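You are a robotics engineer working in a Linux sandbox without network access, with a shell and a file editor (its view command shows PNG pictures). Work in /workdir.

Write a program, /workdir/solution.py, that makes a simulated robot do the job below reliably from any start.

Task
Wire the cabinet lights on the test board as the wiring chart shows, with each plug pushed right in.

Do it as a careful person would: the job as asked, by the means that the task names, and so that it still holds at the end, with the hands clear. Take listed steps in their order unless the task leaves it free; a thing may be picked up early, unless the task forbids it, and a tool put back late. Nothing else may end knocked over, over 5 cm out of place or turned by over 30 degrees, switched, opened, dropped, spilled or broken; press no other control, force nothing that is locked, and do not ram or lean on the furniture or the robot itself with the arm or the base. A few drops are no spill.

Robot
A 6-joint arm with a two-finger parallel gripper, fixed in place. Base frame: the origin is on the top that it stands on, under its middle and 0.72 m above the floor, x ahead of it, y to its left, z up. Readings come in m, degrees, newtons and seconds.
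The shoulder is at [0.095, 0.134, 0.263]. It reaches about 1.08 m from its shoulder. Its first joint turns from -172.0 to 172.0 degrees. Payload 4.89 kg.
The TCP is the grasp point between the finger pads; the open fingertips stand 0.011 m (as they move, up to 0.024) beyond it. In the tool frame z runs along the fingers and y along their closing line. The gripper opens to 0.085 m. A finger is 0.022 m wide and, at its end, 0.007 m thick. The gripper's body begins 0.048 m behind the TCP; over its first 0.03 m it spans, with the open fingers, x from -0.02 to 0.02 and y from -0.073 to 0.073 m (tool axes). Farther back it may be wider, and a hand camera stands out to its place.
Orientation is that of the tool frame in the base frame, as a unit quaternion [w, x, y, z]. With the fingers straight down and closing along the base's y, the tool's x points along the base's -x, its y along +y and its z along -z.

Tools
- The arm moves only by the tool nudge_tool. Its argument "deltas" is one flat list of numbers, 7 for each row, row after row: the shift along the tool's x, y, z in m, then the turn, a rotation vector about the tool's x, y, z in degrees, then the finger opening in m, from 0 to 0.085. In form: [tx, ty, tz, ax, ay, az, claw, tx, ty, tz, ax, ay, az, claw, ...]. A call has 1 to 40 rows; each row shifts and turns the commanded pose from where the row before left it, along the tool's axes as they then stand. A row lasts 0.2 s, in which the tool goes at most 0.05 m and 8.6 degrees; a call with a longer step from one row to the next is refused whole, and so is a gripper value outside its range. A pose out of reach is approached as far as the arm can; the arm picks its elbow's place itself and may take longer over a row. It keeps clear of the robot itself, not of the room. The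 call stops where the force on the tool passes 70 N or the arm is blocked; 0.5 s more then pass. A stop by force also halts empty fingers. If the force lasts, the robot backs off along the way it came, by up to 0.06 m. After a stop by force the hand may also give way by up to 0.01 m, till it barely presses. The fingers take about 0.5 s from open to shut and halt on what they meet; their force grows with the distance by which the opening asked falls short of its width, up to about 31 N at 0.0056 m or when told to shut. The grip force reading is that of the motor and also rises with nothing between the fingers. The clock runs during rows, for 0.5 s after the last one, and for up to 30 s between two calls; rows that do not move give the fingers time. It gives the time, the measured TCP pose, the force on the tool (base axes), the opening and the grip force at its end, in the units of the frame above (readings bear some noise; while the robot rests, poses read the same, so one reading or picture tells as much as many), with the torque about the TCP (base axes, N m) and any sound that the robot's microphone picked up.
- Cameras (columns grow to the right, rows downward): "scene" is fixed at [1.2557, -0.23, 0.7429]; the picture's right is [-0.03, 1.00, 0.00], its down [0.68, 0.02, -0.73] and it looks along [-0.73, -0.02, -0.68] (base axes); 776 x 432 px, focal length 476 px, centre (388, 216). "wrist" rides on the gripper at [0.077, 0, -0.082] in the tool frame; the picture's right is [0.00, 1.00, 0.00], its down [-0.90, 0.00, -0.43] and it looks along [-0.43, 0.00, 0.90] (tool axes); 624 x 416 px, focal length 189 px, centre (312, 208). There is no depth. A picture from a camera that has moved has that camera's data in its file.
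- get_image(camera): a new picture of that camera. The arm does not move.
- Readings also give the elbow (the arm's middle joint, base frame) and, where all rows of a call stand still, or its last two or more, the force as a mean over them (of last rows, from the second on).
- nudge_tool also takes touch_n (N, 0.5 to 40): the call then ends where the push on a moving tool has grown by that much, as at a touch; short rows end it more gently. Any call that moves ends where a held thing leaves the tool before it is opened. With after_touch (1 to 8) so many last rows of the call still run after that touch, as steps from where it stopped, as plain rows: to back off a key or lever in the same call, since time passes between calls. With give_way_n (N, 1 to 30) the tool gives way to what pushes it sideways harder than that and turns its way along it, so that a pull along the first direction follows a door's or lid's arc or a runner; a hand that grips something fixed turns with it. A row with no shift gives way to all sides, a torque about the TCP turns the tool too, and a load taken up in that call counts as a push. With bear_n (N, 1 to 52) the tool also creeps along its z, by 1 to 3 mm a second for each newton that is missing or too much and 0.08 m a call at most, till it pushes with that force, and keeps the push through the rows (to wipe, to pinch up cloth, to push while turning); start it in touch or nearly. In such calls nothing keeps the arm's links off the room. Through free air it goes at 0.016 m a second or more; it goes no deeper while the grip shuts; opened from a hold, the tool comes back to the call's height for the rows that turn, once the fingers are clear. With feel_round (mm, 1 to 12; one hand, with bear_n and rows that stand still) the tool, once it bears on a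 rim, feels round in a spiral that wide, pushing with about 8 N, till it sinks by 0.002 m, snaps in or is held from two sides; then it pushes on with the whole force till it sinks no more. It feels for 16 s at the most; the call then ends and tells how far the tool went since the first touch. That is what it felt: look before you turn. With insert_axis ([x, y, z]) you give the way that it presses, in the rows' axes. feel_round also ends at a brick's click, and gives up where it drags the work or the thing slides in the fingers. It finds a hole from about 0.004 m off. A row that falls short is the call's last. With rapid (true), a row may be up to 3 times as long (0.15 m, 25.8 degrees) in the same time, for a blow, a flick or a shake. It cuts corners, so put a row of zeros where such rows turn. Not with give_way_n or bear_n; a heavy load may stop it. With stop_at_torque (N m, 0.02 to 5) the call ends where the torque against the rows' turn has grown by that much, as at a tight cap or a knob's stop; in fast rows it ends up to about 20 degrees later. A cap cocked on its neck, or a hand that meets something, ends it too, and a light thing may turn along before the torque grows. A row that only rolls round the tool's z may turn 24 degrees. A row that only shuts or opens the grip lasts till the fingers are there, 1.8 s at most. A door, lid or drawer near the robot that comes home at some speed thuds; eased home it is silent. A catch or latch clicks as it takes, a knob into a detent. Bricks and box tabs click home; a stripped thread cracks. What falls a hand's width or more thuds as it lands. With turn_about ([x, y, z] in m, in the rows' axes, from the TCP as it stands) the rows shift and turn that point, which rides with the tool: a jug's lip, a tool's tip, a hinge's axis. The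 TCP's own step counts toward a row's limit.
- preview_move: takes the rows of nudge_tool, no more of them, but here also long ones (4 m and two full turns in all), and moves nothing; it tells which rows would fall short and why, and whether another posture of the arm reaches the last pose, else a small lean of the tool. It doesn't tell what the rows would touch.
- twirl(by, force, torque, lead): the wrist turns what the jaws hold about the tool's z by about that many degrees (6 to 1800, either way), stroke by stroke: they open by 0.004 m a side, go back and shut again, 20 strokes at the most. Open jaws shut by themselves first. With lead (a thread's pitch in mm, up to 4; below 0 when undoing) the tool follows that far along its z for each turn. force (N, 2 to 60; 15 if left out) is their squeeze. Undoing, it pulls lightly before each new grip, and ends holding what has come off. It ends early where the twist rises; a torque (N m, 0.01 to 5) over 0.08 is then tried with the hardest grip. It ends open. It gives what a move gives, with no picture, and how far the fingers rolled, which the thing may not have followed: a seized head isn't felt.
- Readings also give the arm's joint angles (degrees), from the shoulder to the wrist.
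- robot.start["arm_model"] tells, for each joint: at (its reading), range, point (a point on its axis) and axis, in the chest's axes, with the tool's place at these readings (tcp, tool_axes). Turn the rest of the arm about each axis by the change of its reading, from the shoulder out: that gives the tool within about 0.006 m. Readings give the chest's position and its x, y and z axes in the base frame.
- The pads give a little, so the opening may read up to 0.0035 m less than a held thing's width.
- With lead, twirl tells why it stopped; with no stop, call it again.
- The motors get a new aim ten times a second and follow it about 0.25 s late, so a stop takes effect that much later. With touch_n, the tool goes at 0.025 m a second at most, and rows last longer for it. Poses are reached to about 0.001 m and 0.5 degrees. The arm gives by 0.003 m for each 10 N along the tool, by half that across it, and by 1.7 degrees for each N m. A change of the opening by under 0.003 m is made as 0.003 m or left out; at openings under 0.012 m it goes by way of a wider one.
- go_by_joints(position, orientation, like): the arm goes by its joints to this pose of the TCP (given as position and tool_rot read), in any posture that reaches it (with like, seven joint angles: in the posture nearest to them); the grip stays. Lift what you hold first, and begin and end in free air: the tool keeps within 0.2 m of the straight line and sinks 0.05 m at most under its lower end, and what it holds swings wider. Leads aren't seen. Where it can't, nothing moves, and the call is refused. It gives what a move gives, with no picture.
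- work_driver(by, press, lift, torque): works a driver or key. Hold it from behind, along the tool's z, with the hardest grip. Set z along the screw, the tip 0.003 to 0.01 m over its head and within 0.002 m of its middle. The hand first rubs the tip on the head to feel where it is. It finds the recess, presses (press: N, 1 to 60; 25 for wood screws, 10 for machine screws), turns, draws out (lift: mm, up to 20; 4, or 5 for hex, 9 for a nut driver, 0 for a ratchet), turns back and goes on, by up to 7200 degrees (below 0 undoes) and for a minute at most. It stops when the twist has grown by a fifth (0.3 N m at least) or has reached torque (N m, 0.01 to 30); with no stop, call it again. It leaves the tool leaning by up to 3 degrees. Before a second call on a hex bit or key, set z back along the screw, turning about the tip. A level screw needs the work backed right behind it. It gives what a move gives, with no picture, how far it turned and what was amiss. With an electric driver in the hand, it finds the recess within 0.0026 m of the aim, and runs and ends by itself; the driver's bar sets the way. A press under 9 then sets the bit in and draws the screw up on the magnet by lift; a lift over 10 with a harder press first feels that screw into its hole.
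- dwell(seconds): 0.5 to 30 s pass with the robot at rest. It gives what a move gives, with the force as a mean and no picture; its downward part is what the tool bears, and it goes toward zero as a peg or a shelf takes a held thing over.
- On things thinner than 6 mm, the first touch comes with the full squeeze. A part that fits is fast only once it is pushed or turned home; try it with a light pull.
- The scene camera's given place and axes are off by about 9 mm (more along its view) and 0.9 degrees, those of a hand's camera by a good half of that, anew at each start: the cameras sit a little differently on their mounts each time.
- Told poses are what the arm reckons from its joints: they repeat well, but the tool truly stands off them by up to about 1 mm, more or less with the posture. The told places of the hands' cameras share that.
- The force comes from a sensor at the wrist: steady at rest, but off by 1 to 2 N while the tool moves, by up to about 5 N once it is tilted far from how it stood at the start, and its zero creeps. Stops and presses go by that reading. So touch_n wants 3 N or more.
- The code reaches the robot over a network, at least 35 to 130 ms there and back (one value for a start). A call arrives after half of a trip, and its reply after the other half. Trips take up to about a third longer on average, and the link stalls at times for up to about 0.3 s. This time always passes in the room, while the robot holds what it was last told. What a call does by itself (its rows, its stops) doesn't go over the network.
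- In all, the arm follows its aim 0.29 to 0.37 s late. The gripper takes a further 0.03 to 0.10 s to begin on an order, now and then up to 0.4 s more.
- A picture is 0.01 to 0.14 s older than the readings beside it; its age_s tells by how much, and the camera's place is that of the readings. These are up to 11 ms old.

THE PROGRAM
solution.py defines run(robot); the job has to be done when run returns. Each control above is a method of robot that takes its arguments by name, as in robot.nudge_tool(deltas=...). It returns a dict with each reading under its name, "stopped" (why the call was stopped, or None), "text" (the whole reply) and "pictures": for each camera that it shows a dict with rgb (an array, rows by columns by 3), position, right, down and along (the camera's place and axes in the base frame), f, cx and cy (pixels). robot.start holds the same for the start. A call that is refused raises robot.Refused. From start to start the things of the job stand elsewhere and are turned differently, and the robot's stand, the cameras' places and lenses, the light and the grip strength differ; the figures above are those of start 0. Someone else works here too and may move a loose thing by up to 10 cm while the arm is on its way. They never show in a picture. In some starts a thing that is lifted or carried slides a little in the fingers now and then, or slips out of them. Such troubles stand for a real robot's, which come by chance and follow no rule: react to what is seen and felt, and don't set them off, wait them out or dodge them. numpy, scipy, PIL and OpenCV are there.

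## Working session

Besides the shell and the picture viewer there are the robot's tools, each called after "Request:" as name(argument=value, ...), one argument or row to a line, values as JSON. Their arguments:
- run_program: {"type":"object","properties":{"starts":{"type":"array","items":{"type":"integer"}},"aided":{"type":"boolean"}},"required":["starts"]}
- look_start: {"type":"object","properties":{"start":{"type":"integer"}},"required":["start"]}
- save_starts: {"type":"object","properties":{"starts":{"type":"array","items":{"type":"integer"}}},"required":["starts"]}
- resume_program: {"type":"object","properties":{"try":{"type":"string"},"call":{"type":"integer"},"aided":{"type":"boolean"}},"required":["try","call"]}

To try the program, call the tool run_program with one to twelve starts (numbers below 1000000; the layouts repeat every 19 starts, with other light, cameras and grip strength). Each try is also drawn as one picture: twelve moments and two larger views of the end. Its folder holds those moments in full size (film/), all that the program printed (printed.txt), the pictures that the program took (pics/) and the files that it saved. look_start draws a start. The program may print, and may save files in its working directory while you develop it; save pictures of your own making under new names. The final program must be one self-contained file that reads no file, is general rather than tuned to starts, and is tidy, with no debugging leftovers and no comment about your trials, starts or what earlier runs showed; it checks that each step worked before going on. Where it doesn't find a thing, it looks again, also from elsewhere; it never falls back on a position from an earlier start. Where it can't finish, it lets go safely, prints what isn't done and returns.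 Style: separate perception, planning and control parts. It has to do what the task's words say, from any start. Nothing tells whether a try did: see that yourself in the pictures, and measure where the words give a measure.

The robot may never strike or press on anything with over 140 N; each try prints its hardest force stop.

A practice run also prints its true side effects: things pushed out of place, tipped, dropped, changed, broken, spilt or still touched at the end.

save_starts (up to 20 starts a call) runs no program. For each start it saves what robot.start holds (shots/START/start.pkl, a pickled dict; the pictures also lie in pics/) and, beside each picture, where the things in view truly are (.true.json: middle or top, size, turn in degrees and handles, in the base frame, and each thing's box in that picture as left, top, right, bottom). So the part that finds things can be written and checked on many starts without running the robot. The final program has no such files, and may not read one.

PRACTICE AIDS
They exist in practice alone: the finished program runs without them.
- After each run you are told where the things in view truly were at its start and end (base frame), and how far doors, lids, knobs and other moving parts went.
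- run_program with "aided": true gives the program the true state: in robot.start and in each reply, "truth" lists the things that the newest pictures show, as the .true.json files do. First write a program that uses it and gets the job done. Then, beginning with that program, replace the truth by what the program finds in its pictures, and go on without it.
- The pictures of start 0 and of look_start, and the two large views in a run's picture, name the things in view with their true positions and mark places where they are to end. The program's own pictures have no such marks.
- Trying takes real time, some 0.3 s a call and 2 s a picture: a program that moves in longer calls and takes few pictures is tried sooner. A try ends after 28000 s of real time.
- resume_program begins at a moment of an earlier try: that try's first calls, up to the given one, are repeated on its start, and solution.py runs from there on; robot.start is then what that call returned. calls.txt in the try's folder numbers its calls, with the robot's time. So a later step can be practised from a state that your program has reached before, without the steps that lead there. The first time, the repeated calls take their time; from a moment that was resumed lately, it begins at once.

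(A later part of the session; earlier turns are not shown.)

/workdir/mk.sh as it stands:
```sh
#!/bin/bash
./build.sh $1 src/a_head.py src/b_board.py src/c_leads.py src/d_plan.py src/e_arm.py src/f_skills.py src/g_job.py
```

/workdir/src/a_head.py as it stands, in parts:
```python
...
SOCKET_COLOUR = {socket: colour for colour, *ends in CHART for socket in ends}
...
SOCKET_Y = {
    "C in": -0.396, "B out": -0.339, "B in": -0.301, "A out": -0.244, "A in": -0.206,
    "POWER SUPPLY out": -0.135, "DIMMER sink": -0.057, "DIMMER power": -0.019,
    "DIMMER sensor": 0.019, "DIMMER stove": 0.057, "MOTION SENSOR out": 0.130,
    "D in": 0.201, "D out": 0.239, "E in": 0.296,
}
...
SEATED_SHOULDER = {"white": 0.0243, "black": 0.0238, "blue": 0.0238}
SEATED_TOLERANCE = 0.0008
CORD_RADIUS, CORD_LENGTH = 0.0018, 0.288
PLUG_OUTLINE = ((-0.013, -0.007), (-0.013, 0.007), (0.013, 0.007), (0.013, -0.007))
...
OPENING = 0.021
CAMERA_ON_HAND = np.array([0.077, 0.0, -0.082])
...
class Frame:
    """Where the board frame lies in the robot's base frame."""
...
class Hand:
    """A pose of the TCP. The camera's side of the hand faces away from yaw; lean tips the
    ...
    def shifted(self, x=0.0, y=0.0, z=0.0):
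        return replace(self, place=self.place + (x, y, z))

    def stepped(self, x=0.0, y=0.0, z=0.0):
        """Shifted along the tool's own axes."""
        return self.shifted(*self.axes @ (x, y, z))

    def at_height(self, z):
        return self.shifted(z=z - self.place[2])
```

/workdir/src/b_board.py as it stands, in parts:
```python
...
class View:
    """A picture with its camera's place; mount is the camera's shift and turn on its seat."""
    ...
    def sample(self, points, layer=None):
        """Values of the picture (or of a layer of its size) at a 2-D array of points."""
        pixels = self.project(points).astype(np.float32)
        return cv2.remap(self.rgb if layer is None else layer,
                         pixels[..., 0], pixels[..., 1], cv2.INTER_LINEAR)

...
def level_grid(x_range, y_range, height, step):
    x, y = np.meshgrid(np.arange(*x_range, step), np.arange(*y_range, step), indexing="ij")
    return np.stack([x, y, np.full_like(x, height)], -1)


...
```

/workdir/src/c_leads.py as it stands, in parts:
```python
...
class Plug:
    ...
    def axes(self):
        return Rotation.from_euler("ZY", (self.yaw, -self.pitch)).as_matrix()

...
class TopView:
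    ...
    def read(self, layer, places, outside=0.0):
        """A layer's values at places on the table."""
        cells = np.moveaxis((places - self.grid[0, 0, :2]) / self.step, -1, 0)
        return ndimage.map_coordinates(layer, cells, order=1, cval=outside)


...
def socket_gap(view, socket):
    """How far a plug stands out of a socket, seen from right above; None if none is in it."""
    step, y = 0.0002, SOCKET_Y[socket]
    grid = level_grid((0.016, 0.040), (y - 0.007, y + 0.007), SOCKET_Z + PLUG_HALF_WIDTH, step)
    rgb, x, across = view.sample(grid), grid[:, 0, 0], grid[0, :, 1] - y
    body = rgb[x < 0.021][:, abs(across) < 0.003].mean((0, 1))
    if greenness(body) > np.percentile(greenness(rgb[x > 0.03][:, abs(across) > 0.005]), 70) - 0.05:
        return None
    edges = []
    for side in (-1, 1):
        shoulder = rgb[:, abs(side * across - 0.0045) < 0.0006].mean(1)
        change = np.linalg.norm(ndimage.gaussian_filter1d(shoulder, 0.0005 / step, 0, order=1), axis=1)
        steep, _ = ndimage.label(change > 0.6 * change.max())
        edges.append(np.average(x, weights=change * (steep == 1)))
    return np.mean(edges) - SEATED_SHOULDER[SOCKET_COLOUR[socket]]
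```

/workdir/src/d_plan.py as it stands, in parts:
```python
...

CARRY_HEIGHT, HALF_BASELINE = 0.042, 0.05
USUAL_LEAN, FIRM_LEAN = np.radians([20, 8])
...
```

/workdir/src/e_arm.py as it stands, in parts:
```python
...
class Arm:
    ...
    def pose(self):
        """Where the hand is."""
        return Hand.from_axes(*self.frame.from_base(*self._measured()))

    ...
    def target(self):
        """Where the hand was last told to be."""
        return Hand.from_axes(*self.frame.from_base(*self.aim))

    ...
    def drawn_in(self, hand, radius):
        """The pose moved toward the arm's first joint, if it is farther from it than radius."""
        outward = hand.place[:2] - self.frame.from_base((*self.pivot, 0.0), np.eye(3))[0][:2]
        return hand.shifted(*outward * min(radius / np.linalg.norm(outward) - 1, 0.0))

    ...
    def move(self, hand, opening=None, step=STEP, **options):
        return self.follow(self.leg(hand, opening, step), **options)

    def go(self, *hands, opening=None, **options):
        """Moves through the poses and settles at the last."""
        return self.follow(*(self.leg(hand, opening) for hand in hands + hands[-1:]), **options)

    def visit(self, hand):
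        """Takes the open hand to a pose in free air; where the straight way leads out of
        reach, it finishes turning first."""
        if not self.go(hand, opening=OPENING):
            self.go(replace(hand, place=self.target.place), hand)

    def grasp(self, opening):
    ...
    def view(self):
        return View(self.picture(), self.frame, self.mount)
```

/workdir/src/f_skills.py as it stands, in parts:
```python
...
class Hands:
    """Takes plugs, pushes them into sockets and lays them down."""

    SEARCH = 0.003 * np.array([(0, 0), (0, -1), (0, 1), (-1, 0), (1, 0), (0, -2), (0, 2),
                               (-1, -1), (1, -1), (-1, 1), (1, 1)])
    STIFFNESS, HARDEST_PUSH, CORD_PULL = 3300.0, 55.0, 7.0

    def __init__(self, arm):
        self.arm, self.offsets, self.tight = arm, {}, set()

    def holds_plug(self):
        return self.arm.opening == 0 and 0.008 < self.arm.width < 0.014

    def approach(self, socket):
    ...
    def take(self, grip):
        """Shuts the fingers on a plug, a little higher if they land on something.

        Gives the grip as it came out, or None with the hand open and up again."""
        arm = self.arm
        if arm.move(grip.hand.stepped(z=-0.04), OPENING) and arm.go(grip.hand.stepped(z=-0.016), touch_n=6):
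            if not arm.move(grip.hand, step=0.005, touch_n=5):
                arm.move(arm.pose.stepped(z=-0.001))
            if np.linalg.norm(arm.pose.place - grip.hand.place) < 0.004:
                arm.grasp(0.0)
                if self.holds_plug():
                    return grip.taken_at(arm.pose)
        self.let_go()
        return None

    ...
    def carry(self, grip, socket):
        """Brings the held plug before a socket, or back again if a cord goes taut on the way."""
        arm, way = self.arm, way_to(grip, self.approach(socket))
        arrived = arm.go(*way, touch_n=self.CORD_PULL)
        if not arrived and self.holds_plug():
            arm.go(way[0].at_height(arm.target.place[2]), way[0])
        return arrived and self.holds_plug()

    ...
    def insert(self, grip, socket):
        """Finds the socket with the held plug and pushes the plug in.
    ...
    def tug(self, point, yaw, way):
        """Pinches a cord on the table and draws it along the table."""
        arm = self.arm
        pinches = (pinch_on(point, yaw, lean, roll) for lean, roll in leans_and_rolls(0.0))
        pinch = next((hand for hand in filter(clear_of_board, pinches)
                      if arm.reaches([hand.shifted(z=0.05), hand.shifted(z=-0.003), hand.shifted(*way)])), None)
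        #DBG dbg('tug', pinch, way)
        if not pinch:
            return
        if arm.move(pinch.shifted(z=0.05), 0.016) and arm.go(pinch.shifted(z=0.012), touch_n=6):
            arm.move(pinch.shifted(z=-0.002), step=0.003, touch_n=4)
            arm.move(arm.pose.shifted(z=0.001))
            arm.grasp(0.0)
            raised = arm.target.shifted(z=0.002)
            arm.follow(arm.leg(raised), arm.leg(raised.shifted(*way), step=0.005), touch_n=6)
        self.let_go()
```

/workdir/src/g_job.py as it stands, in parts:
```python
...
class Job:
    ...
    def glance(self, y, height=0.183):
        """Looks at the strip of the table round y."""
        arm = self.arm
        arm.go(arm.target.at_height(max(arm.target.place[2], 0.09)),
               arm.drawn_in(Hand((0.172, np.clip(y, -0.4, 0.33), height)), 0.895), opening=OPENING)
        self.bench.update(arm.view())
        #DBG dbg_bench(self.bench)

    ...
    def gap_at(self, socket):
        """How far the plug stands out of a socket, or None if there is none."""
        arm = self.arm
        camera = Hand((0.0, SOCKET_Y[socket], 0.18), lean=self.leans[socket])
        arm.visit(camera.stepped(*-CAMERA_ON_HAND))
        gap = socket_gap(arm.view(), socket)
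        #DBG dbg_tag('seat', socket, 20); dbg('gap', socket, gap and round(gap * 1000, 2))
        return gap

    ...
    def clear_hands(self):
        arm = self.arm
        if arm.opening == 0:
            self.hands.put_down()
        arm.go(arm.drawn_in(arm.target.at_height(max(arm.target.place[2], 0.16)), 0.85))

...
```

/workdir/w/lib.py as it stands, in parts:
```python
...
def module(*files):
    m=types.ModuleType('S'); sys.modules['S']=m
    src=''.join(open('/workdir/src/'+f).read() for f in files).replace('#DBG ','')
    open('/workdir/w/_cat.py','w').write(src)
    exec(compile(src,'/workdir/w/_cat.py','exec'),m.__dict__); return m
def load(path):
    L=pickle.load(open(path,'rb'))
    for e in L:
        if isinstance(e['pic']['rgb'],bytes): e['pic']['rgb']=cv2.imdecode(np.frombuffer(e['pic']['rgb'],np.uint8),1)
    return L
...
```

View /workdir/w/a.png

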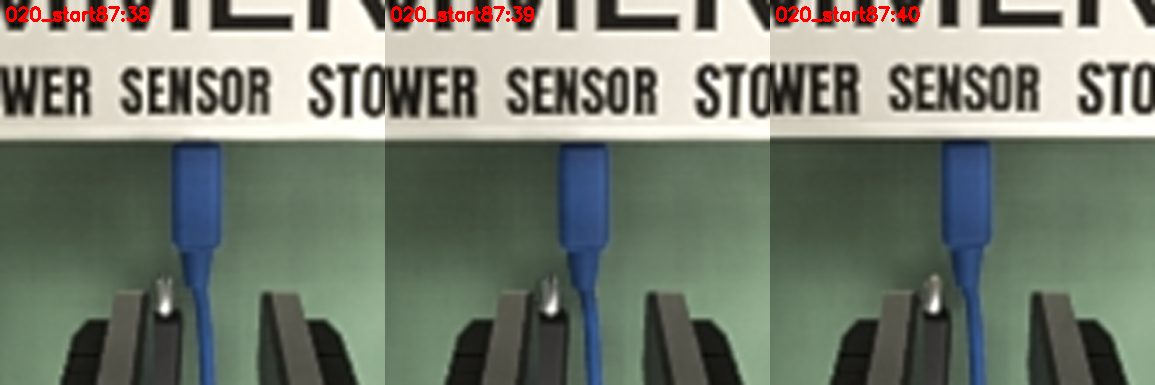

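```bash
cd /workdir; cat > w/gaps2.py <<'E'
from lib import *
S=module('a_head.py','b_board.py','c_leads.py')
from scipy import ndimage
def sides(view,socket):
    step, y = 0.0002, S.SOCKET_Y[socket]
    grid = S.level_grid((0.016, 0.040), (y - 0.007, y + 0.007), S.SOCKET_Z + S.PLUG_HALF_WIDTH, step)
    rgb, x, across = view.sample(grid), grid[:, 0, 0], grid[0, :, 1] - y
    edges=[]
    for side in (-1, 1):
        shoulder = rgb[:, abs(side * across - 0.0045) < 0.0006].mean(1)
        change = np.linalg.norm(ndimage.gaussian_filter1d(shoulder, 0.0005 / step, 0, order=1), axis=1)
        steep, _ = ndimage.label(change > 0.6 * change.max())
        edges.append(np.average(x, weights=change * (steep == 1)))
    return (np.array(edges)-S.SEATED_SHOULDER[S.SOCKET_COLOUR[socket]])*1000
R=[]
for d in sorted(glob.glob('runs/01[4-7]_*')+glob.glob('runs/02*')):
    try: L=load(d+'/log.pkl')
    except Exception: continue
    for k,e in enumerate(L):
        if e['tag'] and e['tag'][0]=='seat':
            v=S.View(e['pic'],S.Frame(*e['frame']),e['mount']); s=sides(v,e['tag'][1]); g=S.socket_gap(v,e['tag'][1])
            R.append(s)
            if abs(s[0]-s[1])>1.5 or g is None or abs(g)>0.0008: print(d[5:]+':%d'%k,e['tag'][1],s.round(1),g and round(g*1000,1),(v.place*1000).round())
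R=np.array(R); print(len(R),np.percentile(abs(R[:,0]-R[:,1]),[50,90,95,99]))
E
python3 w/gaps2.py
```

```text
014_start38:84 E in [-1.5  3. ] 0.8 [  5. 284. 188.]
015_start57:86 E in [ 0.3 -3.6] -1.7 [ -7. 284. 181.]
016_start63:63 A in [-7.2 -2.9] None [  -2. -204.  184.]
016_start63:78 DIMMER sink [1.9 0.6] 1.2 [ -1. -55. 184.]
017_start65:70 MOTION SENSOR out [ 2.3 -0.3] 1.0 [  3. 125. 187.]
020_start75:88 D in [ 9.7 -0.5] 4.6 [-11.  39. 159.]
020_start75:89 D in [ 9.7 -6.3] 1.7 [ -6.  46. 166.]
020_start75:90 D in [10.1 -0.9] 4.6 [ -6.  47. 169.]
020_start75:95 DIMMER stove [-7.3 10.3] 1.5 [ -7.  59. 186.]
020_start75:99 DIMMER sink [5.9 5.3] 5.6 [ -6. -55. 187.]
020_start75:101 POWER SUPPLY out [7.2 0.1] 3.6 [  -7. -133.  185.]
020_start75:102 POWER SUPPLY out [ 6.3 -0.3] 3.0 [  -8. -134.  185.]
020_start75:103 POWER SUPPLY out [ 6.4 -0.3] 3.1 [  -8. -133.  185.]
020_start75:111 A in [-3.3 -2.9] None [  -6. -203.  187.]
020_start87:38 DIMMER sensor [14.7  0.1] 7.4 [  0.  18. 182.]
020_start87:39 DIMMER sensor [14.2  0.3] 7.2 [ -1.  18. 181.]
699 [0.289 0.67  0.816 6.687]
```

```bash
cd /workdir; cp -r src w/src_v20; python3 - <<'E'
import re
def sub(f,a,b):
    s=open('src/'+f).read(); assert s.count(a)==1,(f,a,s.count(a)); open('src/'+f,'w').write(s.replace(a,b))
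sub('c_leads.py','''    edges = []
    for side in (-1, 1):
        shoulder''','''    gaps = []
    for side in (-1, 1):
        shoulder''')
sub('c_leads.py','''        edges.append(np.average(x, weights=change * (steep == 1)))
    return np.mean(edges) - SEATED_SHOULDER[SOCKET_COLOUR[socket]]''','''        gaps.append(np.average(x, weights=change * (steep == 1)) - SEATED_SHOULDER[SOCKET_COLOUR[socket]])
    return np.mean(gaps) if np.ptp(gaps) < 0.002 else min(gaps, key=abs)''')
sub('c_leads.py','''    """How far a plug stands out of a socket, seen from right above; None if none is in it."""''',
'''    """How far a plug stands out of a socket, seen from right above; None if none is in it.

    Both its shoulders are read, since a cord or another plug may show beside one of them."""''')
sub('a_head.py','''    def at_height(self, z):
        return self.shifted(z=z - self.place[2])
''','''    def at_height(self, z):
        return self.shifted(z=z - self.place[2])

    def backed_up(self, z):
        """Drawn back along the fingers till it is at least this high."""
        return self.stepped(z=max(z - self.place[2], 0.0) / self.axes[2, 2])
''')
sub('d_plan.py','CARRY_HEIGHT, HALF_BASELINE = 0.042, 0.05','CARRY_HEIGHT, TRAVEL_HEIGHT, HALF_BASELINE = 0.042, 0.145, 0.05')
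sub('e_arm.py','''    def visit(self, hand):
        """Takes the open hand to a pose in free air; where the straight way leads out of
        reach, it finishes turning first."""
        if not self.go(hand, opening=OPENING):
            self.go(replace(hand, place=self.target.place), hand)
''','''    def visit(self, hand, opening=OPENING):
        """Takes the open hand to a pose by way of the air over the cords, which may stand up in
        loops. If that fails, it finishes turning and feels its way straight there."""
        over = self.target.backed_up(TRAVEL_HEIGHT), hand.backed_up(TRAVEL_HEIGHT)
        return (self.go(*over, hand, opening=opening)
                or self.go(replace(hand, place=self.target.place), hand, opening=opening, touch_n=CORD_PULL))
''')
sub('a_head.py','CORD_RADIUS, CORD_LENGTH = 0.0018, 0.288','CORD_RADIUS, CORD_LENGTH, CORD_PULL = 0.0018, 0.288, 7.0')
sub('f_skills.py','STIFFNESS, HARDEST_PUSH, CORD_PULL = 3300.0, 55.0, 7.0','STIFFNESS, HARDEST_PUSH = 3300.0, 55.0')
s=open('src/f_skills.py').read().replace('self.CORD_PULL','CORD_PULL'); open('src/f_skills.py','w').write(s)
sub('f_skills.py','if arm.move(grip.hand.stepped(z=-0.04), OPENING) and arm.go','if arm.visit(grip.hand.stepped(z=-0.04)) and arm.go')
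sub('f_skills.py','if arm.move(pinch.shifted(z=0.05), 0.016) and','if arm.visit(pinch.shifted(z=0.05), 0.016) and')
sub('g_job.py','''        arm.go(arm.target.at_height(max(arm.target.place[2], 0.09)),
               arm.drawn_in(Hand((0.172, np.clip(y, -0.4, 0.33), height)), 0.895), opening=OPENING)
''','''        arm.visit(arm.drawn_in(Hand((0.172, np.clip(y, -0.4, 0.33), height)), 0.895))
''')
sub('g_job.py','''        """How far the plug stands out of a socket, or None if there is none."""
        arm = self.arm
        camera = Hand((0.0, SOCKET_Y[socket], 0.18), lean=self.leans[socket])
        arm.visit(camera.stepped(*-CAMERA_ON_HAND))
        gap = socket_gap(arm.view(), socket)
''','''        """How far the plug stands out of a socket, or None if none is seen in it."""
        arm = self.arm
        hand = Hand((0.0, SOCKET_Y[socket], 0.18), lean=self.leans[socket]).stepped(*-CAMERA_ON_HAND)
        arm.visit(hand)
        if np.linalg.norm(arm.pose.place - hand.place) > 0.025:
            return None
        gap = socket_gap(arm.view(), socket)
''')
sub('g_job.py','''        arm.go(arm.drawn_in(arm.target.at_height(max(arm.target.place[2], 0.16)), 0.85))''','''        arm.visit(arm.drawn_in(arm.target.backed_up(0.16), 0.85))''')
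E
./mk.sh dbg; grep -n "elbow" -r src | head; python3 - <<'E'
import sys; sys.path.insert(0,'/workdir/w')
from lib import *
for d in sorted(glob.glob('runs/01[5-7]_*')+glob.glob('runs/020*'),key=lambda d:int(d[-2:])%19):
    L=load(d+'/log.pkl'); out=[]
    f=L[-1]['frame']
    for tag in ('seat','close','glance',None):
        es=[e for e in L if (e['tag'][0] if e['tag'] else None)==tag]
        e=min(es,key=lambda e:e['read']['joint angles'][1])
        out.append('%s sh %.0f r %.2f'%(tag,e['read']['joint angles'][1],np.hypot(*e['read']['position'][:2])))
    print(int(d[-2:])%19,d[-2:],np.round(f,2),out)
E
```

```text
0 57 [ 0.43 -0.3   0.79] ['seat sh 10 r 0.34', 'close sh 8 r 0.35', 'glance sh -23 r 0.34', 'None sh -18 r 0.31']
1 58 [0.19 0.58 0.  ] ['seat sh 2 r 0.30', 'close sh 9 r 0.37', 'glance sh -5 r 0.43', 'None sh 7 r 0.43']
2 59 [ 0.24  0.58 -0.  ] ['seat sh 8 r 0.34', 'close sh 19 r 0.46', 'glance sh -2 r 0.45', 'None sh 11 r 0.47']
3 60 [ 0.24  0.54 -0.  ] ['seat sh 5 r 0.32', 'close sh 14 r 0.37', 'glance sh -5 r 0.43', 'None sh 5 r 0.42']
4 61 [ 0.19  0.53 -0.  ] ['seat sh 3 r 0.31', 'close sh 4 r 0.35', 'glance sh -10 r 0.40', 'None sh 2 r 0.40']
5 62 [ 0.19  0.53 -0.  ] ['seat sh 3 r 0.30', 'close sh 13 r 0.37', 'glance sh -14 r 0.38', 'None sh 1 r 0.39']
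6 82 [ 0.19  0.53 -0.  ] ['seat sh 2 r 0.35', 'close sh 10 r 0.39', 'glance sh -13 r 0.39', 'None sh 2 r 0.40']
6 63 [ 0.19  0.53 -0.  ] ['seat sh 3 r 0.31', 'close sh 10 r 0.39', 'glance sh -13 r 0.39', 'None sh 1 r 0.39']
7 64 [ 0.24  0.58 -0.  ] ['seat sh 8 r 0.34', 'close sh 22 r 0.46', 'glance sh -1 r 0.46', 'None sh 10 r 0.46']
8 65 [ 0.24  0.58 -0.  ] ['seat sh 8 r 0.34', 'close sh 22 r 0.46', 'glance sh -0 r 0.46', 'None sh 10 r 0.47']
9 66 [ 0.19  0.58 -0.  ] ['seat sh 3 r 0.30', 'close sh 12 r 0.39', 'glance sh -9 r 0.41', 'None sh 8 r 0.44']
10 67 [0.14 0.59 0.  ] ['seat sh 2 r 0.25', 'close sh 4 r 0.37', 'glance sh -14 r 0.38', 'None sh 5 r 0.41']
11 87 [ 0.24  0.54 -0.  ] ['seat sh 5 r 0.32', 'close sh 12 r 0.39', 'glance sh -5 r 0.43', 'None sh 6 r 0.43']
12 69 [ 0.14  0.59 -0.  ] ['seat sh 2 r 0.25', 'close sh 7 r 0.33', 'glance sh -13 r 0.38', 'None sh 5 r 0.41']
13 51 [0.19 0.54 0.  ] ['seat sh 4 r 0.31', 'close sh 8 r 0.38', 'glance sh -11 r 0.40', 'None sh 2 r 0.40']
14 71 [ 0.19  0.58 -0.  ] ['seat sh 2 r 0.30', 'close sh 9 r 0.37', 'glance sh -9 r 0.41', 'None sh 7 r 0.43']
15 72 [0.24 0.58 0.  ] ['seat sh 8 r 0.34', 'close sh 19 r 0.46', 'glance sh -2 r 0.46', 'None sh 10 r 0.46']
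16 54 [ 0.24  0.53 -0.  ] ['seat sh 4 r 0.31', 'close sh 15 r 0.44', 'glance sh -4 r 0.44', 'None sh 4 r 0.42']
17 74 [ 0.19  0.59 -0.  ] ['seat sh 3 r 0.30', 'close sh 14 r 0.40', 'glance sh -6 r 0.42', 'None sh 7 r 0.44']
18 75 [ 0.14  0.59 -0.  ] ['seat sh 2 r 0.25', 'close sh 9 r 0.35', 'glance sh -16 r 0.37', 'None sh 5 r 0.41']
```

```bash
cd /workdir; ls shots | head -30; cat > w/elb.py <<'E'
from lib import *
from scipy.optimize import least_squares
from scipy.spatial.transform import Rotation as R
S=module('a_head.py','b_board.py','c_leads.py','d_plan.py')
st=pickle.load(open(sorted(glob.glob('shots/*/start.pkl'))[0],'rb')); M=st['arm_model']; ch=np.array(st['chest position'])
def fk(q):
    p=np.array(M['tcp'],float); A=np.array(M['tool_axes'],float); el=np.array(M['point'][3],float)
    for j in reversed(range(len(q))):
        T=R.from_rotvec(np.array(M['axis'][j])*np.radians(q[j]-M['at'][j])).as_matrix(); o=np.array(M['point'][j])
        p=o+T@(p-o); A=(T@A.T).T
        if j<3: el=o+T@(el-o)
    return p+ch,A.T,el+ch
for d in sorted(glob.glob('runs/01[5-7]_*')+glob.glob('runs/020*'),key=lambda d:int(d[-2:])%19):
    L=load(d+'/log.pkl'); out=[]
    for tag in ('seat','close','glance'):
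        es=[e for e in L if (e['tag'][0] if e['tag'] else None)==tag]
        e=min(es,key=lambda e:e['read']['joint angles'][1])
        q0=np.array(e['read']['joint angles']); p,A,el=fk(q0)
        if tag!='glance':
            g=p-A[:,2]*(0.145-p[2])/-A[2,2]
            def err(v):
                q=q0.copy(); q[[0,1,3,4,5,6]]=v; pp,AA,_=fk(q); return np.r_[pp-g,0.2*(AA-A).ravel()]
            v=least_squares(err,q0[[0,1,3,4,5,6]]).x; q0[[0,1,3,4,5,6]]=v; el=fk(q0)[2]
        out.append('%s sh %.0f j1 %.0f el %s'%(tag,q0[1],q0[0],el.round(2)))
    print(int(d[-2:])%19,d[-2:],out)
E
python3 w/elb.py
```

```text
0
1
10
11
12
13
14
15
16
17
18
2
3
4
5
6
8
9
0 57 ['seat sh -5 j1 -32 el [0.03 0.02 0.69]', 'close sh -2 j1 -36 el [0.05 0.01 0.69]', 'glance sh -23 j1 -22 el [-0.09  0.07  0.65]']
1 58 ['seat sh -8 j1 11 el [ 0.   -0.    0.68]', 'close sh -2 j1 2 el [0.05 0.01 0.69]', 'glance sh -5 j1 17 el [ 0.03 -0.    0.69]']
2 59 ['seat sh -1 j1 9 el [0.05 0.01 0.69]', 'close sh 12 j1 -12 el [ 0.14 -0.01  0.68]', 'glance sh -2 j1 8 el [0.05 0.01 0.69]']
3 60 ['seat sh -5 j1 1 el [0.03 0.01 0.69]', 'close sh 6 j1 14 el [0.1  0.02 0.69]', 'glance sh -5 j1 0 el [0.02 0.01 0.69]']
4 61 ['seat sh -7 j1 12 el [ 0.01 -0.    0.68]', 'close sh -10 j1 -22 el [-0.01  0.03  0.68]', 'glance sh -10 j1 6 el [-0.02 -0.    0.68]']
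5 62 ['seat sh -7 j1 12 el [ 0.01 -0.    0.68]', 'close sh 4 j1 27 el [0.09 0.02 0.69]', 'glance sh -14 j1 0 el [-0.04  0.01  0.68]']
6 82 ['seat sh -9 j1 21 el [-0.   -0.02  0.68]', 'close sh -7 j1 -3 el [0.01 0.01 0.68]', 'glance sh -13 j1 1 el [-0.04  0.01  0.68]']
6 63 ['seat sh -7 j1 12 el [ 0.01 -0.    0.68]', 'close sh -7 j1 8 el [0.01 0.   0.69]', 'glance sh -13 j1 1 el [-0.04  0.01  0.68]']
7 64 ['seat sh -1 j1 9 el [0.05 0.01 0.69]', 'close sh 16 j1 28 el [0.16 0.06 0.67]', 'glance sh -1 j1 11 el [0.05 0.01 0.69]']
8 65 ['seat sh -1 j1 9 el [0.05 0.01 0.69]', 'close sh 16 j1 31 el [0.16 0.07 0.67]', 'glance sh -0 j1 11 el [0.05 0.01 0.69]']
9 66 ['seat sh -8 j1 10 el [ 0.   -0.    0.68]', 'close sh 3 j1 7 el [0.08 0.01 0.69]', 'glance sh -9 j1 9 el [-0.01 -0.    0.68]']
10 67 ['seat sh -8 j1 11 el [-0.   -0.    0.68]', 'close sh -7 j1 28 el [ 0.01 -0.02  0.68]', 'glance sh -14 j1 15 el [-0.04 -0.02  0.68]']
11 87 ['seat sh -4 j1 1 el [0.03 0.01 0.69]', 'close sh 4 j1 -15 el [ 0.09 -0.    0.69]', 'glance sh -5 j1 0 el [0.02 0.01 0.69]']
12 69 ['seat sh -8 j1 11 el [-0.   -0.    0.68]', 'close sh -4 j1 7 el [0.03 0.   0.69]', 'glance sh -13 j1 17 el [-0.03 -0.02  0.68]']
13 51 ['seat sh -7 j1 12 el [ 0.01 -0.    0.69]', 'close sh -8 j1 -4 el [0.   0.01 0.68]', 'glance sh -11 j1 5 el [-0.02 -0.    0.68]']
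14 71 ['seat sh -8 j1 10 el [-0.   -0.    0.68]', 'close sh -0 j1 -12 el [0.06 0.01 0.69]', 'glance sh -9 j1 9 el [-0.01 -0.    0.68]']
15 72 ['seat sh -1 j1 9 el [0.05 0.01 0.69]', 'close sh 10 j1 10 el [0.13 0.02 0.68]', 'glance sh -2 j1 9 el [0.05 0.01 0.69]']
16 54 ['seat sh -5 j1 1 el [0.02 0.01 0.69]', 'close sh 3 j1 3 el [0.08 0.01 0.69]', 'glance sh -4 j1 3 el [0.03 0.01 0.69]']
17 74 ['seat sh -8 j1 11 el [ 0.   -0.    0.68]', 'close sh 5 j1 2 el [0.1  0.01 0.69]', 'glance sh -6 j1 15 el [ 0.02 -0.    0.69]']
18 75 ['seat sh -8 j1 11 el [ 0.   -0.    0.68]', 'close sh -0 j1 8 el [0.06 0.01 0.69]', 'glance sh -16 j1 11 el [-0.06 -0.02  0.67]']
```

Request:
run_program(
  starts=[94,85,91,76,78],
)

```text
start 94: the program ran to its end; ended at 693 s after 443 calls; force stops 0; side effects: none; picture: runs/021_start94/film.png
truly, at the start (base frame, m): white lead middle [0.297, 0.209, 0.002]; white plug middle [0.21, 0.171, 0.006], turned 95.0 degrees; white plug middle [0.204, 0.231, 0.006], turned 95.0 degrees; white lead middle [0.332, 0.339, 0.002]; white plug middle [0.261, 0.275, 0.006], turned 114.0 degrees; white plug middle [0.237, 0.33, 0.006], turned 114.0 degrees; white lead middle [0.307, 0.46, 0.002]; white plug middle [0.254, 0.392, 0.006], turned 115.0 degrees; white plug middle [0.206, 0.436, 0.006], turned 120.0 degrees; black lead middle [0.323, 0.486, 0.004]; black plug middle [0.227, 0.486, 0.007], turned 71.0 degrees; black plug middle [0.247, 0.543, 0.006], turned 73.0 degrees; blue lead middle [0.348, 0.675, 0.002]; blue plug middle [0.26, 0.634, 0.006], turned 97.0 degrees; blue plug middle [0.252, 0.693, 0.006], turned 97.0 degrees; white lead middle [0.333, 0.779, 0.002]
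truly, at the end (base frame, m): white lead middle [0.242, 0.218, 0.014]; white plug middle [0.153, 0.189, 0.027], turned 90.0 degrees; white plug middle [0.153, 0.246, 0.026], turned 90.0 degrees; white lead middle [0.242, 0.313, 0.014]; white plug middle [0.153, 0.284, 0.026], turned 90.0 degrees; white plug middle [0.153, 0.341, 0.026], turned 90.0 degrees; white lead middle [0.218, 0.439, 0.054]; white plug middle [0.153, 0.379, 0.026], turned 90.0 degrees; white plug middle [0.153, 0.528, 0.026], turned 90.0 degrees; black lead middle [0.24, 0.505, 0.013]; black plug middle [0.153, 0.45, 0.027], turned 90.0 degrees; black plug middle [0.153, 0.566, 0.026], turned 90.0 degrees; blue lead middle [0.241, 0.659, 0.013]; blue plug middle [0.151, 0.604, 0.026], turned 90.0 degrees; blue plug middle [0.151, 0.715, 0.026], turned 90.0 degrees; white lead middle [0.238, 0.714, 0.015]
All leads are plugged in as the chart shows.

start 85: the program ran to its end; ended at 624 s after 411 calls; force stops 0; side effects: none; picture: runs/021_start85/film.png
truly, at the start (base frame, m): white lead middle [0.343, 0.188, 0.002]; white plug middle [0.269, 0.128, 0.006], turned 111.0 degrees; white plug middle [0.248, 0.184, 0.006], turned 111.0 degrees; white lead middle [0.35, 0.299, 0.002]; white plug middle [0.255, 0.307, 0.006], turned 67.0 degrees; white plug middle [0.279, 0.362, 0.006], turned 67.0 degrees; white lead middle [0.398, 0.433, 0.002]; white plug middle [0.303, 0.421, 0.006], turned 79.0 degrees; white plug middle [0.315, 0.48, 0.006], turned 79.0 degrees; black lead middle [0.368, 0.552, 0.002]; black plug middle [0.28, 0.516, 0.006], turned 93.0 degrees; black plug middle [0.277, 0.576, 0.006], turned 93.0 degrees; blue lead middle [0.407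, 0.65, 0.002]; blue plug middle [0.31, 0.638, 0.006], turned 79.0 degrees; blue plug middle [0.322, 0.697, 0.006], turned 79.0 degrees; white lead middle [0.35, 0.754, 0.002]
truly, at the end (base frame, m): white lead middle [0.292, 0.218, 0.014]; white plug middle [0.203, 0.189, 0.027], turned 90.0 degrees; white plug middle [0.203, 0.246, 0.026], turned 90.0 degrees; white lead middle [0.292, 0.312, 0.014]; white plug middle [0.203, 0.284, 0.026], turned 90.0 degrees; white plug middle [0.203, 0.341, 0.026], turned 90.0 degrees; white lead middle [0.287, 0.453, 0.013]; white plug middle [0.203, 0.379, 0.026], turned 90.0 degrees; white plug middle [0.203, 0.528, 0.026], turned 90.0 degrees; black lead middle [0.268, 0.528, 0.054]; black plug middle [0.203, 0.45, 0.026], turned 91.0 degrees; black plug middle [0.203, 0.566, 0.026], turned 90.0 degrees; blue lead middle [0.291, 0.659, 0.013]; blue plug middle [0.201, 0.604, 0.026], turned 90.0 degrees; blue plug middle [0.201, 0.715, 0.026], turned 90.0 degrees; white lead middle [0.288, 0.714, 0.015]
All leads are plugged in as the chart shows.

start 91: the program ran to its end; ended at 909 s after 626 calls; force stops 0; side effects: none; picture: runs/021_start91/film.png
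truly, at the start (base frame, m): white lead middle [0.39, 0.206, 0.002]; white plug middle [0.32, 0.143, 0.006], turned 113.0 degrees; white plug middle [0.296, 0.198, 0.006], turned 113.0 degrees; white lead middle [0.434, 0.327, 0.002]; white plug middle [0.349, 0.284, 0.006], turned 98.0 degrees; white plug middle [0.341, 0.344, 0.006], turned 98.0 degrees; white lead middle [0.438, 0.503, 0.003]; white plug middle [0.383, 0.423, 0.006], turned 126.0 degrees; white plug middle [0.35, 0.474, 0.007], turned 129.0 degrees; black lead middle [0.414, 0.553, 0.003]; black plug middle [0.325, 0.516, 0.006], turned 95.0 degrees; black plug middle [0.322, 0.576, 0.006], turned 93.0 degrees; blue lead middle [0.429, 0.736, 0.002]; blue plug middle [0.359, 0.668, 0.006], turned 116.0 degrees; blue plug middle [0.333, 0.722, 0.006], turned 116.0 degrees; white lead middle [0.452, 0.812, 0.004]
truly, at the end (base frame, m): white lead middle [0.342, 0.218, 0.014]; white plug middle [0.253, 0.189, 0.027], turned 90.0 degrees; white plug middle [0.253, 0.246, 0.026], turned 90.0 degrees; white lead middle [0.342, 0.312, 0.014]; white plug middle [0.253, 0.284, 0.026], turned 90.0 degrees; white plug middle [0.253, 0.341, 0.027], turned 90.0 degrees; white lead middle [0.337, 0.455, 0.015]; white plug middle [0.253, 0.379, 0.026], turned 90.0 degrees; white plug middle [0.253, 0.528, 0.027], turned 90.0 degrees; black lead middle [0.341, 0.507, 0.013]; black plug middle [0.253, 0.45, 0.026], turned 90.0 degrees; black plug middle [0.253, 0.566, 0.026], turned 90.0 degrees; blue lead middle [0.341, 0.658, 0.013]; blue plug middle [0.251, 0.604, 0.026], turned 90.0 degrees; blue plug middle [0.251, 0.715, 0.026], turned 90.0 degrees; white lead middle [0.335, 0.728, 0.015]
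Not done: white lead D out - E in

start 76: the program ran to its end; ended at 752 s after 485 calls; force stops 0; side effects: none; picture: runs/021_start76/film.png
truly, at the start (base frame, m): white lead middle [0.883, -0.418, 0.002]; white plug middle [0.812, -0.481, 0.006], turned 114.0 degrees; white plug middle [0.788, -0.426, 0.006], turned 114.0 degrees; white lead middle [0.784, -0.46, 0.008]; white plug middle [0.703, -0.507, 0.006], turned 100.0 degrees; white plug middle [0.693, -0.448, 0.006], turned 100.0 degrees; white lead middle [0.671, -0.339, 0.002]; white plug middle [0.599, -0.401, 0.006], turned 112.0 degrees; white plug middle [0.577, -0.345, 0.006], turned 112.0 degrees; black lead middle [0.548, -0.163, 0.002]; black plug middle [0.558, -0.257, 0.006], turned 168.0 degrees; black plug middle [0.499, -0.245, 0.006], turned 168.0 degrees; blue lead middle [0.461, -0.136, 0.002]; blue plug middle [0.4, -0.212, 0.006], turned 123.0 degrees; blue plug middle [0.368, -0.162, 0.006], turned 123.0 degrees; white lead middle [0.507, -0.04, 0.003]
truly, at the end (base frame, m): white lead middle [0.761, -0.489, 0.013]; white plug middle [0.717, -0.571, 0.026], turned 135.0 degrees; white plug middle [0.677, -0.531, 0.026], turned 135.0 degrees; white lead middle [0.69, -0.42, 0.013]; white plug middle [0.65, -0.504, 0.025], turned 135.0 degrees; white plug middle [0.609, -0.464, 0.026], turned 135.0 degrees; white lead middle [0.59, -0.325, 0.013]; white plug middle [0.583, -0.437, 0.026], turned 135.0 degrees; white plug middle [0.477, -0.332, 0.026], turned 135.0 degrees; black lead middle [0.522, -0.287, 0.055]; black plug middle [0.532, -0.387, 0.026], turned 136.0 degrees; black plug middle [0.45, -0.305, 0.026], turned 135.0 degrees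; blue lead middle [0.433, -0.167, 0.014]; blue plug middle [0.422, -0.28, 0.026], turned 135.0 degrees; blue plug middle [0.343, -0.201, 0.026], turned 135.0 degrees; white lead middle [0.413, -0.15, 0.014]
All leads are plugged in as the chart shows.

start 78: the program ran to its end; ended at 867 s after 578 calls; force stops 0; side effects: none; picture: runs/021_start78/film.png
truly, at the start (base frame, m): white lead middle [0.464, 0.125, 0.002]; white plug middle [0.375, 0.152, 0.006], turned 55.0 degrees; white plug middle [0.408, 0.202, 0.006], turned 51.0 degrees; white lead middle [0.47, 0.341, 0.002]; white plug middle [0.405, 0.272, 0.006], turned 118.0 degrees; white plug middle [0.377, 0.325, 0.006], turned 118.0 degrees; white lead middle [0.435, 0.446, 0.003]; white plug middle [0.355, 0.395, 0.006], turned 104.0 degrees; white plug middle [0.34, 0.453, 0.007], turned 104.0 degrees; black lead middle [0.417, 0.481, 0.003]; black plug middle [0.321, 0.499, 0.006], turned 61.0 degrees; black plug middle [0.354, 0.548, 0.006], turned 65.0 degrees; blue lead middle [0.456, 0.658, 0.002]; blue plug middle [0.361, 0.639, 0.006], turned 84.0 degrees; blue plug middle [0.368, 0.698, 0.006], turned 84.0 degrees; white lead middle [0.453, 0.773, 0.002]
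truly, at the end (base frame, m): white lead middle [0.342, 0.218, 0.014]; white plug middle [0.253, 0.189, 0.027], turned 90.0 degrees; white plug middle [0.253, 0.246, 0.027], turned 90.0 degrees; white lead middle [0.342, 0.313, 0.014]; white plug middle [0.253, 0.284, 0.026], turned 90.0 degrees; white plug middle [0.253, 0.341, 0.026], turned 90.0 degrees; white lead middle [0.338, 0.453, 0.013]; white plug middle [0.253, 0.379, 0.026], turned 90.0 degrees; white plug middle [0.253, 0.528, 0.026], turned 90.0 degrees; black lead middle [0.34, 0.508, 0.014]; black plug middle [0.253, 0.45, 0.027], turned 90.0 degrees; black plug middle [0.253, 0.566, 0.026], turned 90.0 degrees; blue lead middle [0.341, 0.659, 0.013]; blue plug middle [0.251, 0.604, 0.026], turned 90.0 degrees; blue plug middle [0.251, 0.715, 0.026], turned 90.0 degrees; white lead middle [0.338, 0.713, 0.015]
Not done: white lead D out - E in
```

```bash
cd /workdir; for s in 91 78; do echo == $s; grep -n "^MOVE\|^gap\|^push\|^crowd\|^tug" runs/021_start$s/dbg.txt | cut -c1-110 | awk 'NR>0' | grep -n -A6 "E in\|D out" | head -70; done
```

```text
== 91
27:220:MOVE 3.0 white [0.039 0.292 0.006] -8 D out
28-227:crowd None False [20.  0.]
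29:240:push D out [0. 0.] in
30:247:gap D out -0.2
31:251:MOVE -6.0 white [0.05  0.348 0.006] -22 E in
32-257:crowd None False [15.  7.]
33:269:push E in [0. 0.] in
34:277:gap E in -0.26
35-282:MOVE 3.0 black [ 0.084 -0.068  0.006] 7 POWER SUPPLY out
36-288:crowd None False [20.  0.]
37-301:push POWER SUPPLY out [0. 0.] in
38-308:gap POWER SUPPLY out -0.06
39-312:MOVE -6.0 black [ 0.07  -0.009  0.006] -38 DIMMER power
40-318:crowd None False [20.  0.]
--
65:513:MOVE -6.0 white [0.017 0.3   0.006] -8 E in
66-520:crowd None True [15.  7.]
67:528:MOVE -6.0 white [0.017 0.3   0.006] -8 E in
68-536:crowd None True [0. 7.]
69:550:MOVE -6.0 white [0.017 0.299 0.006] -8 E in
70-556:crowd None True [8. 0.]
71-557:tug Hand(place=array([0.05163601, 0.2949847 , 0.024     ]), yaw=np.float32(-0.13287413), lean=(0.0), roll=
72:569:MOVE -6.0 white [0.017 0.3   0.006] 0 E in
73-576:crowd None True [0. 7.]
74:592:MOVE -6.0 white [0.017 0.301 0.006] 0 E in
75-599:crowd None True [8. 0.]
76:613:MOVE -6.0 white [0.017 0.3   0.006] -8 E in
77-619:crowd None True [8. 0.]
78-620:tug Hand(place=array([0.05163435, 0.29574209, 0.024     ]), yaw=np.float32(-0.13265744), lean=(0.0), roll=
79:632:MOVE -6.0 white [0.017 0.301 0.006] 0 E in
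80-639:crowd None True [0. 7.]
== 78
33:261:MOVE 0.0 white [0.06  0.278 0.006] -15 D out
34-267:crowd None False [20.  0.]
35:279:push D out [0. 0.] in
36:286:gap D out 0.41
37:290:MOVE -6.0 white [0.074 0.336 0.006] -30 E in
38-296:crowd None False [15.  7.]
39:309:push E in [0. 0.] in
40:320:MOVE -6.0 white [0.013 0.301 0.006] 0 E in
41-327:crowd None True [8. 0.]
42-341:MOVE 1.3 white [ 0.1   -0.135  0.006] 15 DIMMER sink
43-347:crowd None False [20.  0.]
44-359:push DIMMER sink [0. 0.] in
45-366:gap DIMMER sink 0.49
46-370:MOVE -6.0 white [ 0.11  -0.191  0.006] 38 A in
--
58:457:MOVE -6.0 white [0.017 0.301 0.006] -8 E in
59-463:crowd None True [8. 0.]
60-464:tug Hand(place=array([0.0516992 , 0.29845828, 0.024     ]), yaw=np.float32(-0.0052261977), lean=(0.0), rol
61:476:MOVE -6.0 white [0.013 0.303 0.006] 0 E in
62-483:crowd None True [ 0. 13.]
63:497:MOVE -6.0 white [0.015 0.303 0.006] 0 E in
64-504:crowd None True [8. 0.]
65:518:MOVE -6.0 white [0.017 0.303 0.006] -8 E in
66-524:crowd None True [8. 0.]
67-525:tug Hand(place=array([0.05171638, 0.30041784, 0.024     ]), yaw=np.float32(-0.005029777), lean=(0.0), roll
68:537:MOVE -6.0 white [0.015 0.303 0.006] 0 E in
69-544:crowd None True [0. 7.]
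70:579:MOVE -6.0 white [0.017 0.308 0.006] -8 E in
71-586:crowd None True [0. 7.]
```

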